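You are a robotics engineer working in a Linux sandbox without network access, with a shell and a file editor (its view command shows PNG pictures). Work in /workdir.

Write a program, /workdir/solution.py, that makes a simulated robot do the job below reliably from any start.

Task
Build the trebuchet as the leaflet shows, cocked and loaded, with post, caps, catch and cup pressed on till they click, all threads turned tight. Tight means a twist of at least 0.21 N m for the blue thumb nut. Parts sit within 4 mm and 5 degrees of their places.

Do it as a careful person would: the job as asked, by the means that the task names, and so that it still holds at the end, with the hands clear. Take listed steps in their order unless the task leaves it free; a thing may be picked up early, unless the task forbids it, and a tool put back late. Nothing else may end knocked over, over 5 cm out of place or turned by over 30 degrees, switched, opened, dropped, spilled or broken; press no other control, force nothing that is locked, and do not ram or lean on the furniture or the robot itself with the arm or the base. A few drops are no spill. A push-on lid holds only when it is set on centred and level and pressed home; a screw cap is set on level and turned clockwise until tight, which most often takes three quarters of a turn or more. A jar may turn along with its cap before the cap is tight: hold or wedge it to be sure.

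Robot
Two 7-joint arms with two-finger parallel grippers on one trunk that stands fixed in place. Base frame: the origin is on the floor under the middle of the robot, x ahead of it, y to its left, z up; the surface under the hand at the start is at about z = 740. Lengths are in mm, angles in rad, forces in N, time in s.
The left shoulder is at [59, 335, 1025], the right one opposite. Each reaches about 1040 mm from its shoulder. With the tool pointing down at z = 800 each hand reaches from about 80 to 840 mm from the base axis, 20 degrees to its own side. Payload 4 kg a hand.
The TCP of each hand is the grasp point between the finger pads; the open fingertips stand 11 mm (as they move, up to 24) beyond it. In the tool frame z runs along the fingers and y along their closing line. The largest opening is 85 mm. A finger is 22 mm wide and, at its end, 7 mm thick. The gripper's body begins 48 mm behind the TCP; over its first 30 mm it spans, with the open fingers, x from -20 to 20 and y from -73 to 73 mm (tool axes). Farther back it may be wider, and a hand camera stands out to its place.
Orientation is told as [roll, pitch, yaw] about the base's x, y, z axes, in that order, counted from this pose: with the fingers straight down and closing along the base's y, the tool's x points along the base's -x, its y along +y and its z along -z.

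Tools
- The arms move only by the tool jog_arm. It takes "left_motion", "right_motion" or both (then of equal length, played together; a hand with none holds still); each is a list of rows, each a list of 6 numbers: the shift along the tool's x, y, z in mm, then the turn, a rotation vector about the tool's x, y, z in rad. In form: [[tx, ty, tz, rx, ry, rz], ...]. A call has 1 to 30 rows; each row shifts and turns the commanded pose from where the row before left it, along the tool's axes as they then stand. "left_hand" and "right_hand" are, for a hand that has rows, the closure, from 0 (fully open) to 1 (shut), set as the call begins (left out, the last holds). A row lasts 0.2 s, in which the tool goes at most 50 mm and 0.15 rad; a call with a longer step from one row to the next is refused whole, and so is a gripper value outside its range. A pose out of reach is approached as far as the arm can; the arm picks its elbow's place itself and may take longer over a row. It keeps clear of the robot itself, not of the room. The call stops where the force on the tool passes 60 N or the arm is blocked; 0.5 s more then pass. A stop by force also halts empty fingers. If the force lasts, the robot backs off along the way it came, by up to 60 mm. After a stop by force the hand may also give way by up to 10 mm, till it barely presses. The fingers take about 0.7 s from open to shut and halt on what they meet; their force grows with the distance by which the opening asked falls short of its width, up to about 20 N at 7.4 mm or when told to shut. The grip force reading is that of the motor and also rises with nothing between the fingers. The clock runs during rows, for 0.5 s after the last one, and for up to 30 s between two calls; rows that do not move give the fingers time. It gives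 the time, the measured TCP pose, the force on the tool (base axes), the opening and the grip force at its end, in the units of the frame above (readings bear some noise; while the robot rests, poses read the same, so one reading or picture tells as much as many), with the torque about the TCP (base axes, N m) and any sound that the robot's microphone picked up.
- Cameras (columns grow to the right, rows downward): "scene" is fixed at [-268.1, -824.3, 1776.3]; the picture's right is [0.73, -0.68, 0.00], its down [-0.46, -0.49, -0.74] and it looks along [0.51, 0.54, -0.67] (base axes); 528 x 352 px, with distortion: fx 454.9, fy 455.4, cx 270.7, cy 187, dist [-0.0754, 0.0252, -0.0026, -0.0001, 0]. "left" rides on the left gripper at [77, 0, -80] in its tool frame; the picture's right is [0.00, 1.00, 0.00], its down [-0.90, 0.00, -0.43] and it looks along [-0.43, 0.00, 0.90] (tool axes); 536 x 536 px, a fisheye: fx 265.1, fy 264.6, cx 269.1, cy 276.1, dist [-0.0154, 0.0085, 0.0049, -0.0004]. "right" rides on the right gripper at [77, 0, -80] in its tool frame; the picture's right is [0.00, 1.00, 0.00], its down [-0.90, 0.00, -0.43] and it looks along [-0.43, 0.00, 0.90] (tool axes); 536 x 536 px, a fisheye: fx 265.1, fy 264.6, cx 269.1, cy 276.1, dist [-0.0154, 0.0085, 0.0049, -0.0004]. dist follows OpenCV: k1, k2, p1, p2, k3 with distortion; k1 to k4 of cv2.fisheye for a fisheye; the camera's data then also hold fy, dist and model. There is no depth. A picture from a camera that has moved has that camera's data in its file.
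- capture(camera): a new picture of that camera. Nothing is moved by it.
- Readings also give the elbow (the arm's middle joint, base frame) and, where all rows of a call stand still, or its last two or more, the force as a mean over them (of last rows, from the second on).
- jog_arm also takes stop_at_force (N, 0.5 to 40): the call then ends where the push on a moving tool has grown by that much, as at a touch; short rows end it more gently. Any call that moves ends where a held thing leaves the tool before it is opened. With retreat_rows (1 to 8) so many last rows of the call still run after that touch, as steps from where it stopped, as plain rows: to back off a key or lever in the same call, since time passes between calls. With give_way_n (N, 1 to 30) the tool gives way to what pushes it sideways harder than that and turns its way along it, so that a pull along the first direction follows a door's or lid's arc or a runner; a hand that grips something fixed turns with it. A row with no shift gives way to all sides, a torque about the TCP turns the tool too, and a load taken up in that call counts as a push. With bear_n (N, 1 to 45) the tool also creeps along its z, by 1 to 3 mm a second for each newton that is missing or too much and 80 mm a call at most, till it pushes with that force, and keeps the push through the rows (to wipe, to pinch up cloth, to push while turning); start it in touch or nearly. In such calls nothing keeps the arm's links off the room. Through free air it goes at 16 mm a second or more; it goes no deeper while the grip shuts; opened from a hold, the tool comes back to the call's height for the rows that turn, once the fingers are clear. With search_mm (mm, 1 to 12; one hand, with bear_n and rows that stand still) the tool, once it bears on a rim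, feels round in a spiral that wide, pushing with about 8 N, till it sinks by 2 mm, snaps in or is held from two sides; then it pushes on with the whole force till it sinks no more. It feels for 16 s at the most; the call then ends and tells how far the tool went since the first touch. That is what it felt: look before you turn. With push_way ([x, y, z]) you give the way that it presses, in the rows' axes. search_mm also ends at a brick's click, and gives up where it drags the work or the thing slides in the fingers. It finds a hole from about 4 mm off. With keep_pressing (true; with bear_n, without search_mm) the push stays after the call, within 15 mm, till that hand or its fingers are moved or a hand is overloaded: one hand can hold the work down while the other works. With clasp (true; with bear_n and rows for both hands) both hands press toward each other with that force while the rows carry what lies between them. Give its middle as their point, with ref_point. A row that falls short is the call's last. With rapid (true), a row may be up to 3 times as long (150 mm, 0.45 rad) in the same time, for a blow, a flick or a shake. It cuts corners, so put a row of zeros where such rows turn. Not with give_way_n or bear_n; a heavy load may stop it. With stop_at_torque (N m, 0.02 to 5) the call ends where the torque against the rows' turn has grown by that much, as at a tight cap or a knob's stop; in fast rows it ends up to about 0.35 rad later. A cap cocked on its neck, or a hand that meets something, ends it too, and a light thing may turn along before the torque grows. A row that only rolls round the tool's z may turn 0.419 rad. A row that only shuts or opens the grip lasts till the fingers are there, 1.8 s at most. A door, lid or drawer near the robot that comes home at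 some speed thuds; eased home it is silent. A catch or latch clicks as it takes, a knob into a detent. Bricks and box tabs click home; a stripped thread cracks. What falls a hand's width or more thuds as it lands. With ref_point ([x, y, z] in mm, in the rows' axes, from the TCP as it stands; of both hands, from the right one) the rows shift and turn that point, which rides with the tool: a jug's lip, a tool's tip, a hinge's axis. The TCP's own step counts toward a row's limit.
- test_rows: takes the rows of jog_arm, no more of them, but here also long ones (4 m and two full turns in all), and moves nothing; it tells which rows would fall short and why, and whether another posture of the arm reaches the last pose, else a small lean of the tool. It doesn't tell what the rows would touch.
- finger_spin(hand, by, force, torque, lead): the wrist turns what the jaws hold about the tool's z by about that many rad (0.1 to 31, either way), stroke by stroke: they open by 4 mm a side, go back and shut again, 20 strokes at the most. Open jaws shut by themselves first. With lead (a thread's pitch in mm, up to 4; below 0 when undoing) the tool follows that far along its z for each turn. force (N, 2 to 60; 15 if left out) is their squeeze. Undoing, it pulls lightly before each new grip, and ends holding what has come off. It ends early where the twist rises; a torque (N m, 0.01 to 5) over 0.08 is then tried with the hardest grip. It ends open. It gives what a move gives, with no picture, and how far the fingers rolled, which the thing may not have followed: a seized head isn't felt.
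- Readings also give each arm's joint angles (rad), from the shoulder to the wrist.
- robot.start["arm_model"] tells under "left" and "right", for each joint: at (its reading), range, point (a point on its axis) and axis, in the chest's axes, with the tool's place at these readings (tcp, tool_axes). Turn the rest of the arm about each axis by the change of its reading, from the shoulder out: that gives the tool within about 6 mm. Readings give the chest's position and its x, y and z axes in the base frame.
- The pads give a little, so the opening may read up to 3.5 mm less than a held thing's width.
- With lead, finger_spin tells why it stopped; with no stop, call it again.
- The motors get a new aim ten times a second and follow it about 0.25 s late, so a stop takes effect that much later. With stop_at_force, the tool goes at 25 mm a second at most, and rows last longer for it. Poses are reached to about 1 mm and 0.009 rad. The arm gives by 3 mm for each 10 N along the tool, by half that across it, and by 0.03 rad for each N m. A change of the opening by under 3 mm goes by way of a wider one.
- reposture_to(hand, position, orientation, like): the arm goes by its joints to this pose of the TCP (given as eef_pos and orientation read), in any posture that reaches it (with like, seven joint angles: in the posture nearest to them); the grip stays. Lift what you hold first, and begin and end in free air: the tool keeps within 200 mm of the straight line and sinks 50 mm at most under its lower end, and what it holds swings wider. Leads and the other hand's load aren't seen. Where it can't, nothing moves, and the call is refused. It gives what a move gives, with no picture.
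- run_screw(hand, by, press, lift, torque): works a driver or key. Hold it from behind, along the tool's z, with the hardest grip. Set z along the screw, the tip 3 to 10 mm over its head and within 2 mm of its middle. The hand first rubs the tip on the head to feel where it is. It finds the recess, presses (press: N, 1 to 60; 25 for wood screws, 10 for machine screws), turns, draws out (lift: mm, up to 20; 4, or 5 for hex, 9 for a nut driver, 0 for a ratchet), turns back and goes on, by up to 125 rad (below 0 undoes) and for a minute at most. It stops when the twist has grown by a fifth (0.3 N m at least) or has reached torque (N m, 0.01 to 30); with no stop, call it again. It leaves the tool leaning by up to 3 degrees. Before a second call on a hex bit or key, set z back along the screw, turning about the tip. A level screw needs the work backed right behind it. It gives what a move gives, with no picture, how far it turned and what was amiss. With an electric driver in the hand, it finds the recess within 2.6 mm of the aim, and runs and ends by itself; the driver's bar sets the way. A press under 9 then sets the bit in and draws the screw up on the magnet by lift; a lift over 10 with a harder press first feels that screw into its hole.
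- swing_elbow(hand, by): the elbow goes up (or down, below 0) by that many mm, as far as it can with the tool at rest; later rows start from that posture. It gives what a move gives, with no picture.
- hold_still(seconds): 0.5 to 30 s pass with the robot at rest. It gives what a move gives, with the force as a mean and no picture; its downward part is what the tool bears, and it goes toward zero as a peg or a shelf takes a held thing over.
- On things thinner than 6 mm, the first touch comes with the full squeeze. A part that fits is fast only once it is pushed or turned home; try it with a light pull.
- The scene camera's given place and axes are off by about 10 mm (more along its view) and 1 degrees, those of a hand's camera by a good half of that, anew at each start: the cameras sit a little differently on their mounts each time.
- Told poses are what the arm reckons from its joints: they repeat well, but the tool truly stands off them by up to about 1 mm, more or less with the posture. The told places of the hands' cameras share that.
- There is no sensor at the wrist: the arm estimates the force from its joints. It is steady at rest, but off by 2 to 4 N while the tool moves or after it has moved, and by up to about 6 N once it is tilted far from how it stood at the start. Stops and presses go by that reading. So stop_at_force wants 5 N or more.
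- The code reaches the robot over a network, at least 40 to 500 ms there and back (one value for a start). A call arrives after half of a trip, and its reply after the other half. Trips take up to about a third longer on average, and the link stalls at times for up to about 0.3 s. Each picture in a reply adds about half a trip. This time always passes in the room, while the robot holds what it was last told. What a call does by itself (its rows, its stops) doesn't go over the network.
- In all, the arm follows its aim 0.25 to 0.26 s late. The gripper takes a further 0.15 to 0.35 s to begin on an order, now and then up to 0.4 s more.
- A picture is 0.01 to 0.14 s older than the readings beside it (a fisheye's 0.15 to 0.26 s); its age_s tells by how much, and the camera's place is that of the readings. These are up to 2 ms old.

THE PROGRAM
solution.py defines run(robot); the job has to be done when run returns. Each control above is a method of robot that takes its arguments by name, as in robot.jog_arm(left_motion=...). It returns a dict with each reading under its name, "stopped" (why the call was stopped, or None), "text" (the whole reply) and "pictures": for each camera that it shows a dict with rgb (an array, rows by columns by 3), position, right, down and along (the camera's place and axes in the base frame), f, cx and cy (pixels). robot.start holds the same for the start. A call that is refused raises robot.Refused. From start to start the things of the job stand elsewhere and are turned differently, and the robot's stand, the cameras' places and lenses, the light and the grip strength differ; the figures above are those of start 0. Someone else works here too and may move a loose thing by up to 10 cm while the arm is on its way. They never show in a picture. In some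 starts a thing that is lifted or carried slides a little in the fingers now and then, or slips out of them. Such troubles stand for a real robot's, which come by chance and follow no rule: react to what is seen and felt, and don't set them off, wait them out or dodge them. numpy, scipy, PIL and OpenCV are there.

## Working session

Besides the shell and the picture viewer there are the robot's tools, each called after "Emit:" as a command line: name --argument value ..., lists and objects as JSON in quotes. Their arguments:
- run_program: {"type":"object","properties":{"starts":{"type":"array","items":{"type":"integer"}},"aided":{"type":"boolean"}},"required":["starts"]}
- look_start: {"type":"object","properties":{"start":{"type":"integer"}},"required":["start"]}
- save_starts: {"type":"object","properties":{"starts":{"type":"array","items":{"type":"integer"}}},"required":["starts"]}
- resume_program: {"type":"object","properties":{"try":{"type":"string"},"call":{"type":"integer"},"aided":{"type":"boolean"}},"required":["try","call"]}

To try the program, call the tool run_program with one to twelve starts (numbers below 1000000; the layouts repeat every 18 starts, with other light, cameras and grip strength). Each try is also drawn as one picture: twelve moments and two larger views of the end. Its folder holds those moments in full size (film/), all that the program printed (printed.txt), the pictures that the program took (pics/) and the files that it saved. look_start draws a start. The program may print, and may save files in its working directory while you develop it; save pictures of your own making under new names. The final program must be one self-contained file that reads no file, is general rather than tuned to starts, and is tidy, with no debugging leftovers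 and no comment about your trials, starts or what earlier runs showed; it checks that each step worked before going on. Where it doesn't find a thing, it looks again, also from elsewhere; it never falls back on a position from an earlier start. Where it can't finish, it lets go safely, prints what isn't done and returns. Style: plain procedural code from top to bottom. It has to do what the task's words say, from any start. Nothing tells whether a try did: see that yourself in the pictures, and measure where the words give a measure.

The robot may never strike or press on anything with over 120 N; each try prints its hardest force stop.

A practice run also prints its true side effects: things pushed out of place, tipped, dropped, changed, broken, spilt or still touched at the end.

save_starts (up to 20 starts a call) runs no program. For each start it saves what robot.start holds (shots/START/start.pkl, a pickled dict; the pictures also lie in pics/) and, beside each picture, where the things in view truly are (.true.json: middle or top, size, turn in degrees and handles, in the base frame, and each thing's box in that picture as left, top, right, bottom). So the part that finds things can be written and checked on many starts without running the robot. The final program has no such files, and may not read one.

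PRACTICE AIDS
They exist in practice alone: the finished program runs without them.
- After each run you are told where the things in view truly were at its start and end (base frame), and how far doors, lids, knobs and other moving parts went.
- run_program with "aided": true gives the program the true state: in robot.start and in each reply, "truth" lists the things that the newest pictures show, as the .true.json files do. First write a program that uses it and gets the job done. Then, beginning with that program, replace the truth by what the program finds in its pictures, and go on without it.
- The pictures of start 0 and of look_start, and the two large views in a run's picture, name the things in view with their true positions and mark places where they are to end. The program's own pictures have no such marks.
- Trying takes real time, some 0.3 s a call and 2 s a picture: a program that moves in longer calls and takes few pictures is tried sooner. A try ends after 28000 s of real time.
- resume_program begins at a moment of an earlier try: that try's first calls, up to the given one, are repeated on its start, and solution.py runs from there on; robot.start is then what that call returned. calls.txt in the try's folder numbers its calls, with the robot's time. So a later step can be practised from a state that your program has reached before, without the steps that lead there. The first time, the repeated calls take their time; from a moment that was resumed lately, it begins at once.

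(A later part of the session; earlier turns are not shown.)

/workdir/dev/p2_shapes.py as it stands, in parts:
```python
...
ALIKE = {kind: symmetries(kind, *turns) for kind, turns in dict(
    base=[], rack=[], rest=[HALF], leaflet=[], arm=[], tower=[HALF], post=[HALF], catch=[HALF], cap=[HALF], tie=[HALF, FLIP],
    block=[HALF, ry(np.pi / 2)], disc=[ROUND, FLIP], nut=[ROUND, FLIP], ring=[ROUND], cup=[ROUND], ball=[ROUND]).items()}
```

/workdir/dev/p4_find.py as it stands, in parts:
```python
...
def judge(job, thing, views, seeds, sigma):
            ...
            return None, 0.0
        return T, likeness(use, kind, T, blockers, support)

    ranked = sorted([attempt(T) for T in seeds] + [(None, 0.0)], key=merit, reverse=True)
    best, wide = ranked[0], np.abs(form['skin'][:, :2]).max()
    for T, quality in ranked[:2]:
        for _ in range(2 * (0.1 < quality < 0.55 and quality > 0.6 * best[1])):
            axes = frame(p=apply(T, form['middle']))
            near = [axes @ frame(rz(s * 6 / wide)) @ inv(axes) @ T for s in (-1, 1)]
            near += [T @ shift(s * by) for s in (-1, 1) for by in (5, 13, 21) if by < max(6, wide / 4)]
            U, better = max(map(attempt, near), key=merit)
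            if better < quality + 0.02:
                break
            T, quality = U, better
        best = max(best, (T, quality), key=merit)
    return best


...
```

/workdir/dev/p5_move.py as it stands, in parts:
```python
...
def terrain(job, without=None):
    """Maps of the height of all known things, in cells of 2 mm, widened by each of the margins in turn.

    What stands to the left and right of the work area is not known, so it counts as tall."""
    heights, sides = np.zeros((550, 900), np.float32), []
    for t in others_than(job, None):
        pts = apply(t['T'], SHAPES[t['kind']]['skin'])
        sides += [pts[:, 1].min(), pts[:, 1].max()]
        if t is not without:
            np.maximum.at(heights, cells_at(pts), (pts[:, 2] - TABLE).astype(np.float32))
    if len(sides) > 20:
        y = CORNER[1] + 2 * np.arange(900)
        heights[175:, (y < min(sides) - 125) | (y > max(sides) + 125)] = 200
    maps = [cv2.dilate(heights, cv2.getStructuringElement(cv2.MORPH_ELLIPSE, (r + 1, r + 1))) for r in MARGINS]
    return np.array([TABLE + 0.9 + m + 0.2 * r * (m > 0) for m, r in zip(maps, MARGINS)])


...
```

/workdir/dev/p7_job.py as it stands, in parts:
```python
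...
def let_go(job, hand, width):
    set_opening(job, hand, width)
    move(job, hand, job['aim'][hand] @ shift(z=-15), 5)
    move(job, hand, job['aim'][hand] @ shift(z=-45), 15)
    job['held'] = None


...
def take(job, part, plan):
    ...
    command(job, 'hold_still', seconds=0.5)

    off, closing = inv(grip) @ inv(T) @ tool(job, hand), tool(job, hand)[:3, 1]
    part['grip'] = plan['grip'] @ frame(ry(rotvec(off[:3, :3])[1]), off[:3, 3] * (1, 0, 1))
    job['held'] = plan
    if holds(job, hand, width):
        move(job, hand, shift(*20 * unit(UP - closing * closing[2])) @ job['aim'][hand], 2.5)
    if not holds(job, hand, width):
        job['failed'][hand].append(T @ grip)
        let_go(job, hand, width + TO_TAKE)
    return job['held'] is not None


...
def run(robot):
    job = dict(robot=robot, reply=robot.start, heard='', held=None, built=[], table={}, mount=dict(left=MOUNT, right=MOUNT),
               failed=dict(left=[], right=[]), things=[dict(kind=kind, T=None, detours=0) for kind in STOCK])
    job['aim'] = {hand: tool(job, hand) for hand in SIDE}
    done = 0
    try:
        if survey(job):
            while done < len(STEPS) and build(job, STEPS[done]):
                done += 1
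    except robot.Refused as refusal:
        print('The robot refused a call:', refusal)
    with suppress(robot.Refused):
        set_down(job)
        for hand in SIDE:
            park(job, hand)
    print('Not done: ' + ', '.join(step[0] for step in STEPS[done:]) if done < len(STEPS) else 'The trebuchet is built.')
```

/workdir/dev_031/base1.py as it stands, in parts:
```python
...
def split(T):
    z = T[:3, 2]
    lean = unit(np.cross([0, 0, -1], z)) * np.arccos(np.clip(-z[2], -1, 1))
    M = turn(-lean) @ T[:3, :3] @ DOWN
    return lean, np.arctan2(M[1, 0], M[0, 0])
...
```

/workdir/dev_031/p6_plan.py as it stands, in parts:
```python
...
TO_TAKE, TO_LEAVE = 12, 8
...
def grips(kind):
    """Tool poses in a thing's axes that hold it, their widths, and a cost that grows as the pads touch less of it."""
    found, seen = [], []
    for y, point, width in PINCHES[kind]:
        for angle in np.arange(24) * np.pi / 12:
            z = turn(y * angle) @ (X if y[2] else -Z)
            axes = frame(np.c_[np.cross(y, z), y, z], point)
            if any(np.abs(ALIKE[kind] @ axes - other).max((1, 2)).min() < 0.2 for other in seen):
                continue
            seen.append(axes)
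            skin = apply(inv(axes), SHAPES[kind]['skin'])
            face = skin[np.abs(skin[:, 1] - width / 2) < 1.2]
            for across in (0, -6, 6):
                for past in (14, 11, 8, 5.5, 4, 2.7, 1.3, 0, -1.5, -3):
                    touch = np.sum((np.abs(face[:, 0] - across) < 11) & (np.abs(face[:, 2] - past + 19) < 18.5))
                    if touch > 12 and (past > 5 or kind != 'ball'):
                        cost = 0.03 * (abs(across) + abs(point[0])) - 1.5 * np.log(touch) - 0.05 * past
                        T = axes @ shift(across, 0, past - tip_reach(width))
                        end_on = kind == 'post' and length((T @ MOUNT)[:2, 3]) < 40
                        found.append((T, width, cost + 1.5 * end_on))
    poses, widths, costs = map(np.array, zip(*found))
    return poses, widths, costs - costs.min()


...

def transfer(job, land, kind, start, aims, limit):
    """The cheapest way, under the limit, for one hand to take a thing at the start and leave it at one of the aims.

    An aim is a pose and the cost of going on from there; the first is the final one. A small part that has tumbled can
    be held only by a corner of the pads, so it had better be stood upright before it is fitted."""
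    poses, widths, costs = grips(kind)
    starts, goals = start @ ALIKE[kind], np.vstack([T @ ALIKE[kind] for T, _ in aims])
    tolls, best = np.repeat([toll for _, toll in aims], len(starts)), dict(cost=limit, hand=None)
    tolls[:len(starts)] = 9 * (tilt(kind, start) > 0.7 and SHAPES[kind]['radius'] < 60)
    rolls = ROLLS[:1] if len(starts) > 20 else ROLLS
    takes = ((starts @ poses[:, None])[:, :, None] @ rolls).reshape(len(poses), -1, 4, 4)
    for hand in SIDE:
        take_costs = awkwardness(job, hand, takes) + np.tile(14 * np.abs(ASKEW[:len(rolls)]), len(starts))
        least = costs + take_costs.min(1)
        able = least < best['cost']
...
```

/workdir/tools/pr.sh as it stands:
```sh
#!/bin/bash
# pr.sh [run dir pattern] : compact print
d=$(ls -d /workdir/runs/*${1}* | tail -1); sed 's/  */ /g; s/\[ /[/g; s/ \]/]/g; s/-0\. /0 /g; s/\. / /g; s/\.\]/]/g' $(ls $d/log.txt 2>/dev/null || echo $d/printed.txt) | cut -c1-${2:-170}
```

```bash
cd /workdir; tools/pr.sh 032_start62 175 | awk '/TAKE disc/{f=1} /TAKE nut/{f=0} f' | sed -n '1,200p' | grep -v 'down free' | cut -c1-150 | head -75
```

```text
[595s c280 v60] TAKE disc left cost1.5 w39.5 tips[0 0 3.2] [419 69.5 766] y180 t0.0 
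[602s c283 v61] judge disc 1 1 q0.61 [419 69.3 740] y-35 t0.0 err[0 -0.7 0.5]
[602s c283 v61] NOT TAKEN 52.1 
[602s c283 v61] TAKE disc left cost1.5 w39.5 tips[0 0 3.2] [503 -161.7 766] y180 t0.0 
[608s c286 v62] judge disc 1 1 q0.62 [502.7 -162.1 740] y0 t0.0 err[-0.3 -1.1 0.5]
[620s c293 v63] taken 39.6 [0.8 0 -0.1]
[632s c297 v64] inhand s0.66 [-0.2 -0.5 -0.1] [-0.3 0.1 0] err[-0.1 -0.9 -0.3]
[645s c304 v65] judge disc 1 1 q0.83 [572.1 187.7 912.7] y-120 t0.1 err[0.1 -0.3 0.2]
[645s c304 v65] IS_SEATED True
[645s c304 v65] TAKE disc left cost1.5 w39.5 tips[0 0 3.2] [419 69.3 766] y175 t0.0 
[658s c308 v66] judge disc 1 1 q0.56 [418.9 69.3 740] y-5 t0.0 err[-0.1 -0.7 0.5]
[671s c315 v67] taken 38.9 [0.2 0 -0.2]
[682s c319 v68] inhand s0.65 [-0.4 0.2 -0] [1.2 0.5 0.1] err[-0.1 -0.3 0.5]
[688s c321 v68] > jog_arm {'stop_at_force': 6} stopped in row 14 (left hand): the held thing left the tool; the commanded pose is now the measured one
[688s c321 v68] down TOUCH [0.4 0.1 18.7] r0.2 F [1.2 1.4 -0.3]
[688s c321 v68] PUT False
[694s c326 v69] judge disc 1 1 q0.70 [572.6 186.7 921.7] y-120 t0.0 err[0.6 -0.3 0.2]
[701s c329 v70] judge disc 2 1 q0.66 [572.7 186.8 921.7] y-120 t0.1 err[0.7 -0.2 0.2]
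[701s c329 v70] judge disc 2 13 q0.71 [572.5 187 921.9] y-121 t2.3 err[0.6 -0.1 0.4]
[701s c329 v70] IS_SEATED True
[701s c329 v70] TAKE disc right cost3.6 w39.5 tips[0.4 0 5.9] [399.2 -380 767.9] y75 t15.0 
[714s c333 v71] judge disc 1 1 q0.87 [399.6 -374.3 740] y-105 t0.0 err[-1.4 -1.3 0.5]
[730s c342 v72] NOT TAKEN 51.6 
[730s c342 v72] TAKE disc right cost3.6 w39.5 tips[0.4 0 5.9] [401.3 -380.4 767.9] y105 t15.0 
[734s c345 v73] judge disc 1 1 q0.99 [400.6 -369.5 740] y-75 t0.0 err[-0.4 -1.5 0.5]
[750s c354 v74] NOT TAKEN 51.6 
[750s c354 v74] TAKE disc right cost3.6 w39.5 tips[0.4 0 5.9] [396.3 -373.9 767.9] y45 t15.0 
[756s c357 v75] judge disc 1 1 q0.08 [399.3 -370.5 740] y-135 t0.0 err[-11.7 -11.5 0.5]
[756s c357 v75] judge disc 1 3 q1.00 [410.2 -359.8 740] y-0 t0.0 err[-0.8 -0.8 0.5]
[756s c357 v75] NOT TAKEN 51.6 
[779s c368 v78] judge disc 3 10 q0.76 [410.6 -360.2 740] y-0 t0.0 err[-0.4 -1.2 0.5]
[779s c368 v78] judge disc 3 10 q0.76 [410.8 -360 740.4] y-0 t1.1 err[-0.3 -1.1 0.9]
[779s c368 v78] SEEK None
[779s c368 v78] TAKE disc right cost3.6 w39.5 tips[0.4 0 5.9] [407.5 -354.7 767.9] y-60 t15.0 
[787s c371 v79] judge disc 1 1 q0.78 [410.2 -359.6 740] y120 t0.0 err[-0.8 -0.6 0.5]
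[797s c376 v80] > jog_arm {'right_hand': 1.0} stopped in row 1 (right hand): the held thing left the tool; the commanded pose is now the measured one
[803s c380 v80] NOT TAKEN 51.1 
[803s c380 v80] TAKE disc right cost3.6 w39.5 tips[0.4 0 5.9] [404.2 -358.2 767.9] y-15 t15.0 
[808s c383 v81] judge disc 1 1 q0.09 [410.4 -358.8 740] y165 t0.0 err[-20.6 -4.8 0.5]
[808s c383 v81] judge disc 1 4 q0.99 [429.3 -354.5 740] y0 t0.0 err[-1.7 -0.5 0.5]
[808s c383 v81] NOT TAKEN 51.1 
[808s c383 v81] TAKE disc right cost3.6 w39.5 tips[0.4 0 5.9] [424.9 -359 767.9] y45 t15.0 
[815s c386 v82] judge disc 1 1 q0.86 [429.7 -354.9 740] y-135 t0.0 err[-1.3 -0.9 0.5]
[831s c395 v83] NOT TAKEN 51.1 
[853s c406 v86] judge disc 3 10 q0.78 [440.1 -356.3 740] y-0 t0.0 err[-0.9 -0.3 0.5]
[853s c406 v86] judge disc 3 10 q0.78 [440.1 -356.1 740.3] y-0 t1.3 err[-0.9 -0.2 0.8]
[853s c406 v86] SEEK None
[853s c406 v86] TAKE disc right cost3.6 w39.5 tips[0.4 0 5.9] [434.1 -354.7 767.9] y-15 t15.0 
[862s c409 v87] judge disc 1 1 q0.78 [439.4 -356 740] y165 t0.0 err[-1.6 0 0.5]
[875s c416 v88] taken 40.1 [-0.2 0 0.3]
[884s c420 v89] inhand s0.60 [0.4 -0.8 0.3] [-2.1 -4 -0.7] err[-0.8 -2.5 -1.3]
[897s c427 v90] judge disc 1 1 q0.86 [571.9 187.6 930.7] y-135 t0.0 err[-0.1 -1.4 0.2]
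[897s c427 v90] IS_SEATED True
```

```bash
cd /workdir; tools/pr.sh 032_start73 175 | awk '/TAKE arm/{f=1} /TAKE catch/{f=0} f' | grep -v 'down free' | cut -c1-150 | head -30;  tools/pr.sh 032_start85 175 | awk '/TAKE disc/{f=1} f' | head -6 | cut -c1-150; tools/pr.sh 032_start78 175 | awk '/TAKE block/{n++} n>=2' | head -16 | cut -c1-150; tools/pr.sh 032_start87 175 | awk '/TAKE cap/{f=1} f' | head -24 | cut -c1-150
```

```text
[407s c213 v45] TAKE arm left cost1.4 w16.2 tips[-17.9 0 -3.1] [698.4 14.7 773.1] y-88 t15.0 
[422s c218 v46] judge arm 1 1 q0.92 [699.6 -9.4 752.7] y-88 t0.3 err[0.7 -0.3 0.8]
[432s c225 v47] taken 15.9 [0.4 0 0]
[434s c226 v47] > jog_arm {} stopped in row 9 (left hand): the held thing left the tool; the commanded pose is now the measured one
[434s c226 v47] PUT False
[457s c240 v50] judge arm 3 10 q0.51 [687.6 -9.1 752.7] y-87 t0.0 err[0.6 -0.9 0.8]
[457s c240 v50] judge arm 3 10 q0.52 [687.4 -9.1 752.9] y-87 t1.3 err[1 -0.8 1.1]
[457s c240 v50] judge arm 3 10 q0.05 [686.5 139.4 816.5] y93 t0.0 err[-0.5 147.2 10.3]
[457s c240 v50] judge arm 3 10 q0.10 [686.4 134.9 808.9] y93 t6.9 err[-3.6 143.8 2.9]
[457s c240 v50] SEEK None
[457s c240 v50] TAKE arm left cost1.4 w16.2 tips[-17.9 0 -3.1] [686.5 15.1 773.2] y-87 t15.0 
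[483s c243 v51] judge arm 1 1 q0.76 [687.9 -9.3 752.8] y-87 t0.4 err[1.1 -1.2 1]
[494s c250 v52] taken 15.9 [0 0 0]
[500s c253 v53] inhand s0.92 [0 0.1 0.1] [-0.8 0 -0.1] err[0.2 -0.5 0.8] tilt1
[500s c253 v53] base [1.7 -1] err[0.9 -0.3 2.1]
[505s c255 v53] down TOUCH [-0.6 -0.5 1.8] r0.3 F [-1.7 -0.4 2.5]
[506s c256 v53] press 8 {} [0.2 -0.1 -0.8] F [-1.4 -0.3 6.2]
[513s c261 v54] judge arm 1 1 q0.79 [557.3 -65 900.3] y-90 t0.3 err[0.2 0.1 -0.5]
[513s c261 v54] IS_SEATED True
[536s c279 v58] TAKE disc left cost1.5 w39.5 tips[0 0 3.2] [448.6 -73.2 766] y179 t0.0 
[544s c282 v59] judge disc 1 1 q0.56 [449.2 -73 740] y17 t0.0 err[0.2 0 0.5]
[544s c282 v59] NOT TAKEN 51.9 
[544s c282 v59] TAKE disc left cost1.5 w39.5 tips[0 0 3.2] [403.5 -202.5 766] y180 t0.0 
[548s c285 v60] judge disc 1 1 q0.73 [403.7 -202.2 740] y-0 t0.0 err[0.7 -0.2 0.5]
[552s c287 v60] down free [0.4 0.2 0.5] r0.4 F [-0.4 -2 0.4]
[166s c68 v18] TAKE block left cost2.7 w30 tips[0 -6.1 14.7] [624.2 -166.9 777.9] y-61 t15.0 
[178s c72 v19] judge block 1 1 q0.00 [623.9 -168.7 769.7] y-149 t0.0 err[-23.1 -81.7 -15.2]
[178s c72 v19] judge block 1 8 q0.38 [540.6 -172.5 740] y-1 t0.0 err[8.6 -2.5 -0.1]
[178s c72 v19] NOT TAKEN 42.0 
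[178s c72 v19] TAKE block left cost2.4 w30 tips[0 0 17.7] [540.6 -172.5 775.7] y-91 t0.0 
[183s c75 v20] judge block 1 1 q0.23 [541.4 -172.2 769.7] y162 t0.0 err[9.4 -2.2 -0.1]
[183s c75 v20] judge block 1 10 q0.68 [532.7 -168.5 740] y32 t0.0 err[0.7 1.5 -0.2]
[183s c75 v20] NOT TAKEN 42.0 
[183s c75 v20] TAKE block left cost2.2 w30 tips[0 0 17.7] [532.7 -168.5 775.7] y-58 t0.0 
[188s c78 v21] judge block 1 1 q0.74 [532 -169.1 769.7] y-146 t0.0 err[0 0.9 -0.2]
[193s c80 v21] down free [-0.2 0.1 -0.2] r0.2 F [0.9 0 1.8]
[200s c85 v22] taken 30.0 [0.2 0 -0.2]
[207s c88 v23] inhand s0.83 [0.3 -0.1 0.1] [-0.4 -1.1 0.5] err[-0.4 1 0]
[212s c90 v23] down TOUCH [0 0 6] r0.2 F [-0.3 -1 -1.9]
[213s c91 v23] press 8 {} [-0.2 0.3 -6] F [0.2 -1.8 0.1]
[220s c96 v24] judge block 1 1 q0.64 [642.2 206.8 784.9] y-87 t0.1 err[0.2 0.8 0]
[477s c238 v50] TAKE cap right cost4.2 w14.5 tips[5.8 0 5.8] [458.5 179.9 769.5] y75 t15.0 
[484s c241 v51] judge cap 1 1 q0.73 [458.7 191.3 740] y-105 t0.0 err[-1.3 0.3 0.4]
[489s c243 v51] down free [-0.9 -0.4 -0.1] r0.5 F [1.6 -2.5 -1.6]
[492s c246 v52] BACK_OFF False
[492s c246 v52] NOT TAKEN 26.7 
[492s c246 v52] TAKE cap left cost4.3 w34.5 tips[0 6.8 5.1] [459.4 191.1 767.6] y-15 t15.0 
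[506s c250 v53] judge cap 1 1 q0.00 [460.7 192.6 740] y-101 t0.0 err[14.7 66.6 0.4]
[506s c250 v53] judge cap 1 8 q0.57 [446.2 125.3 740] y66 t0.0 err[0.2 -0.7 0.4]
[506s c250 v53] NOT TAKEN 46.5 
[506s c250 v53] TAKE cap right cost4.2 w14.5 tips[5.8 0 5.8] [441.2 114.3 769.5] y66 t15.0 
[519s c254 v54] judge cap 1 1 q0.73 [444.3 126 740] y-110 t0.0 err[-1.7 0 0.4]
[524s c256 v54] down free [0.1 0 -0.4] r0.1 F [2.5 -1.5 -1]
[530s c261 v55] taken 14.3 [-1 0 -0.3]
[536s c264 v56] inhand s0.74 [0 0.6 0.2] [-0.1 0 -0.8] err[0.6 0.4 -0.2]
[540s c266 v56] > jog_arm {'stop_at_force': 6} heard: snap
[540s c266 v56] down free [1.4 -0.2 -0.3] r0.3 F [0.5 -0.4 1.8]
[546s c271 v57] judge cap 1 1 q0.71 [644.9 -30.3 905] y-90 t0.1 err[-1.1 0.7 -0.6]
[546s c271 v57] IS_SEATED True
[546s c271 v57] TAKE cap left cost3.4 w34.5 tips[0 0 1.9] [440.5 345.6 765.2] y90 t0.0 
[562s c276 v58] judge cap 1 1 q0.79 [439.7 345.7 740] y-2 t0.0 err[0.7 -0.3 0.4]
[566s c278 v58] down free [-0.5 0 0.3] r0.5 F [0.9 -2.6 2.8]
[573s c283 v59] taken 34.4 [0 0 -0.4]
[580s c286 v60] inhand s0.98 [0 0.1 -0.1] [0 0 -0] err[1.2 0.2 0.9]
[580s c286 v60] base [2.5 -0.9] err[1.3 -1 2.1]
```

```bash
cd /workdir; cat dev/t_plan.py; python3 dev/t_plan.py $(seq 0 17) > tmp/plan_old.txt 2>&1 & sleep 100; cat tmp/plan_old.txt | head -20 | cut -c1-260
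```

```text
exec(open('/workdir/tools/v.py').read())
import json
def layout(s):
    th = {}
    for c in ('scene', 'left', 'right'):
        for t in json.load(open(f'/workdir/shots/{s}/pics/000_{c}.true.json'))['things']: th[t['name'], tuple(t['centre'])] = t
    things = [dict(kind=k, T=T, detours=0) for k, T in true_things(th.values())]
    job = dict(things=things, built=[], failed=dict(left=[], right=[])); B = first(job, 'base')['T']
    tw = [t['T'] for t in things if t['kind'] == 'tower']
    things.append(dict(kind='rack', T=pose(*(tw[0] + tw[-1])[:2, 3] / 2, 740, yawof(tw[0])))); things.append(dict(kind='leaflet', T=pose(B[0, 3] + 210, B[1, 3], 740)))
    for k, p in (('nut', (B[0, 3] + 40, -470)), ('cup', (B[0, 3] - 60, -540))):
        if not any(t['kind'] == k for t in things): things.append(dict(kind=k, T=pose(*p, 740), detours=0))
    job['hull'] = cv2.convexHull(np.array([middle(t)[:2] for t in things], np.float32)); return job
if __name__ == '__main__':
  for s in map(int, sys.argv[1:]):
    job = layout(s); B = first(job, 'base')['T']; out = []; t0 = time.time()
    for kind, place, on in STEPS:
        for _ in range(4):
            loose = [t for t in job['things'] if t['kind'] == kind and not any(t is b for b in job['built'])]
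            if not loose: part = dict(kind=kind); job['things'].append(part); break
            plan, part = min([(plan_for(job, t, B @ place), t) for t in loose], key=lambda p: p[0]['cost'])
            if not plan['hand']: out.append(f'{kind} NONE!!!'); break
            P = plan['start'] @ plan['reach']; tipz = apply(plan['grip'], (0, 0, tip_reach(plan['width'])))[2]
            out.append(f"{kind}{'' if plan['final'] else '>>'} {plan['hand'][0]}{plan['cost']:.1f} w{plan['width']:.0f} t{tipz:.0f}" + (f" L{np.degrees(np.arccos(-P[2, 2])):.0f}" if P[2, 2] > -0.99 else '') + (' askew' if np.abs(plan['reach'] - plan['grip']).max() > 0.01 else ''))
            if plan['final']: break
            part['T'] = plan['goal']; part['detours'] += 1
        part['T'] = B @ place; job['built'].append(part)
    print(s, f'{time.time() - t0:.0f}s', '; '.join(out))
```

```bash
cd /workdir; wait; sleep 45; python3 - <<'E'
def sub(f,a,b):
    s=open(f).read(); assert s.count(a)==1,(f,a,s.count(a)); open(f,'w').write(s.replace(a,b))
sub('dev/p6_plan.py','''                    touch = np.sum((np.abs(face[:, 0] - across) < 11) & (np.abs(face[:, 2] - past + 19) < 18.5))
                    if touch > 12 and (past > 5 or kind != 'ball'):
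                        cost = 0.03 * (abs(across) + abs(point[0])) - 1.5 * np.log(touch) - 0.05 * past
''','''                    touch = past - face[(np.abs(face[:, 0] - across) < 11) & (np.abs(face[:, 2] - past + 19) < 18.5), 2]
                    if len(touch) > 12 and (past > 5 or kind != 'ball'):
                        cost = 0.03 * (abs(across) + abs(point[0])) - 1.2 * np.log(len(touch)) - 0.05 * past + 5 / touch.mean()
''')
sub('dev/p5_move.py','0.2 * r * (m > 0)','0.1 * r * (m > 0)')
sub('dev/p6_plan.py','def transfer(job, land, kind, start, aims, limit):','def transfer(job, land, part, start, aims, limit):')
sub('dev/p6_plan.py','''    poses, widths, costs = grips(kind)
    starts, goals =''','''    kind = part['kind']
    poses, widths, costs = grips(kind)
    costs = costs * (1 + part['slips'])
    starts, goals =''')
s=open('dev/p6_plan.py').read().replace('transfer(job, land, kind,','transfer(job, land, part,'); open('dev/p6_plan.py','w').write(s)
sub('dev/p7_job.py','''        job['failed'][hand].append(T @ grip)
        let_go(job, hand, width + TO_TAKE)
''','''        job['failed'][hand].append(T @ grip)
        part['slips'] += 1
        let_go(job, hand, width + TO_TAKE)
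''')
sub('dev/p7_job.py','T=None, detours=0)','T=None, detours=0, slips=0)')
sub('dev/p4_find.py','''for s in (-1, 1)]
            near +=''','''for s in (-1, 1) if len(ALIKE[kind]) < 20]
            near +=''')
for f in ('dev/t_plan.py','dev/t_drop.py','dev/t_survey.py'):
    s=open(f).read().replace('detours=0','detours=0, slips=0'); open(f,'w').write(s)
E
wc -l tmp/plan_old.txt; (python3 dev/t_plan.py $(seq 0 8) > tmp/p0.txt 2>&1 & python3 dev/t_plan.py $(seq 9 17) > tmp/p1.txt 2>&1; wait); cat tmp/p0.txt tmp/p1.txt > tmp/plan_new.txt; cat > tmp/cmp.py <<'E'
import re,sys
o=open(sys.argv[1]).read().strip().split('\n'); n=open(sys.argv[2]).read().strip().split('\n')
for a,b in zip(o,n):
    A=a.split(' ',2)[2].split('; '); B=b.split(' ',2)[2].split('; ')
    k=lambda x: re.sub(r' ([lr])[\d.]+',r' \1',x)
    ka,kb=[k(x) for x in A],[k(x) for x in B]
    print(a.split()[0],b.split()[1],' OLD',[x for x in A if k(x) not in kb],' NEW',[x for x in B if k(x) not in ka])
E
python3 tmp/cmp.py tmp/plan_old.txt tmp/plan_new.txt | tr -d "'"
```

```text
0 tmp/plan_old.txt
0 37s  OLD [block r1.9 w50 t14, block r1.9 w30 t18, tie>> l9.7 w14 t5 L15, disc r1.4 w40 t3, disc r1.5 w40 t3, disc l1.5 w40 t3, nut r0.7 w30 t12, ball r0.2 w52 t15]  NEW [block r1.8 w50 t18, block r1.7 w30 t11, tie>> l11.1 w14 t4 L15, disc r2.0 w40 t2, disc r2.0 w40 t2, disc r2.0 w40 t2, nut r1.1 w30 t2, ball r0.1 w52 t12]
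1 22s  OLD [block r1.9 w50 t14, disc l1.4 w40 t3, disc r2.0 w40 t3, disc r2.1 w40 t3, ball r0.2 w52 t15]  NEW [block r1.8 w50 t18, disc l2.0 w40 t2, disc r2.4 w40 t2, disc r2.5 w40 t2, ball r0.1 w52 t12]
2 20s  OLD [block r1.9 w50 t14, block r1.9 w30 t18, disc l1.4 w40 t3, disc r2.0 w40 t3, disc r2.1 w40 t3, nut r1.6 w30 t5 L15, ball r0.2 w52 t15]  NEW [block r1.8 w50 t18, block r1.7 w30 t11, disc l2.0 w40 t2, disc r2.5 w40 t2, disc r2.6 w40 t2, nut r2.0 w30 t2, ball r0.1 w52 t12]
3 17s  OLD [block r1.9 w50 t14, disc l1.4 w40 t3, ball r0.2 w52 t15]  NEW [block r1.8 w50 t18, disc l2.0 w40 t2, ball r0.1 w52 t12]
4 13s  OLD [block r1.9 w50 t14, block r1.9 w30 t18, cap l3.8 w14 t6, disc r1.4 w40 t3, disc r1.5 w40 t3, disc r1.6 w40 t3, nut r0.7 w30 t12, ball r0.2 w52 t15]  NEW [block r1.8 w50 t18, block r1.7 w30 t11, tie r4.7 w14 t2, cap r4.3 w14 t6, disc r2.0 w40 t2, disc r2.0 w40 t2, disc r2.1 w40 t2, nut r1.1 w30 t2, ball r0.1 w52 t12]
5 12s  OLD [block r1.9 w50 t14, block r2.4 w50 t14, tower l1.0 w28 t125 L15, tower l1.1 w28 t130 L15, disc r1.7 w40 t3, disc r1.9 w40 t3, ball r0.2 w52 t15]  NEW [block r1.8 w50 t18, block r2.2 w50 t18, tower l0.8 w28 t127 L15, tower l0.3 w28 t125, disc r2.3 w40 t2, disc r2.4 w40 t2, ball r0.1 w52 t12]
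6 14s  OLD [block r1.9 w50 t14, block l2.7 w30 t15 L15, cap l4.2 w14 t6 L15, disc l1.4 w40 t3, ball r0.6 w52 t18 L15]  NEW [block r1.8 w50 t18, block l2.6 w30 t14 L15, cap l4.4 w34 t5 L15, disc l2.0 w40 t2, disc r4.6 w40 t2 L30, ball r0.5 w52 t15 L15]
7 25s  OLD [block r1.9 w50 t14, block r1.9 w30 t18, tie>> l8.5 w14 t2, arm r2.7 w16 t-6 L16 askew, disc l1.5 w40 t3, disc r2.0 w40 t3, nut r1.6 w30 t5 L15, ball r0.2 w52 t15]  NEW [block r1.8 w50 t18, block r1.7 w30 t11, tie>> r9.8 w14 t7, arm r2.7 w16 t-5 L30, disc l2.1 w40 t2, disc r2.4 w40 t2, nut r2.0 w30 t4 L15, ball r0.1 w52 t12]
8 11s  OLD [block l1.9 w50 t14, block r3.1 w30 t15 L15, arm l1.2 w16 t-6 L15, disc l1.4 w40 t3, disc l1.5 w40 t3, disc r3.6 w40 t6 L15, ball r0.2 w52 t15]  NEW [block l1.8 w50 t18, block r3.0 w30 t14 L15, arm l1.2 w16 t-7 L15, disc l2.0 w40 t2, disc l2.0 w40 t2, disc r4.5 w40 t4 L15, ball r0.1 w52 t12]
9 19s  OLD [block r1.9 w50 t14, block r1.9 w30 t14, disc r1.4 w40 t3, disc r1.5 w40 t3, disc r1.5 w40 t3, nut r0.7 w30 t12, ball r0.2 w52 t15]  NEW [block r1.8 w50 t18, block r1.7 w30 t11, disc r2.0 w40 t2, disc r2.0 w40 t2, disc r2.0 w40 t2, nut r1.1 w30 t2, ball r0.1 w52 t12]
10 26s  OLD [block r1.9 w50 t14, block r2.5 w30 t15 L15, disc l1.4 w40 t3, disc r1.9 w40 t3, disc r2.0 w40 t3, ball r0.2 w52 t15]  NEW [block r1.8 w50 t18, block r2.4 w30 t14 L15, disc l2.0 w40 t2, disc r2.3 w40 t2, disc r2.4 w40 t2, ball r0.1 w52 t12]
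11 14s  OLD [block r1.9 w50 t14, block l1.9 w30 t18, disc r1.6 w40 t3, disc r1.9 w40 t3, disc r2.0 w40 t3, ball r0.2 w52 t15]  NEW [block r1.8 w50 t18, block l1.7 w30 t11, disc r2.2 w40 t2, disc r2.3 w40 t2, disc r2.4 w40 t2, ball r0.1 w52 t12]
12 11s  OLD [block r1.9 w50 t14, block r1.9 w30 t18, disc r1.4 w40 t3, disc r1.5 w40 t3, disc r1.6 w40 t3, ball r0.2 w52 t15]  NEW [block r1.8 w50 t18, block r1.7 w30 t11, disc r2.0 w40 t2, disc r2.0 w40 t2, disc r2.1 w40 t2, ball r0.1 w52 t12]
13 22s  OLD [block r1.9 w50 t14, block l1.9 w30 t18, arm l1.6 w16 t-6 L15, cap l6.0 w14 t7 L30, disc l1.4 w40 t3, disc l1.5 w40 t3, ball r0.2 w52 t15]  NEW [block r1.8 w50 t18, block l1.8 w50 t18, arm l1.6 w16 t-7 L15, cap l6.1 w14 t9 L30, disc l2.0 w40 t2, disc l2.0 w40 t2, ball r0.1 w52 t12]
14 18s  OLD [block r1.9 w50 t14, block r2.6 w30 t15 L15, disc l1.9 w40 t3, ball r0.5 w52 t15]  NEW [block r1.8 w50 t18, block r2.4 w30 t14 L15, disc l2.5 w40 t2, ball r0.4 w52 t12]
15 14s  OLD [block r1.9 w50 t14, block r3.6 w50 t18 L30, cap r4.2 w14 t6 L15, cap l3.4 w34 t2, disc r2.4 w40 t4 L15, ball r0.2 w52 t15]  NEW [block r1.8 w50 t18, block r3.4 w50 t17 L30, cap l4.4 w34 t5 L15, cap r3.4 w34 t2, disc r3.0 w40 t2, ball r0.1 w52 t12]
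16 14s  OLD [block r1.9 w50 t14, block r1.9 w30 t18, tie l3.9 w14 t2, tie l3.9 w14 t2, disc r2.1 w40 t3, disc r2.5 w40 t3, nut r1.6 w30 t5 L15, ball r0.2 w52 t15]  NEW [block r1.8 w50 t18, block r1.7 w30 t11, tie r4.5 w14 t2, tie r4.5 w14 t2, disc r2.7 w40 t2, disc r2.9 w40 t2, nut r2.0 w30 t4 L15, ball r0.1 w52 t12]
17 13s  OLD [block r1.9 w50 t14, block r2.2 w30 t18, cap l4.2 w14 t6 L15, disc r2.4 w40 t4 L15, ball r0.2 w52 t15]  NEW [block r1.8 w50 t18, block r2.0 w30 t11, tie r4.5 w14 t2, ball r0.1 w52 t12]
```

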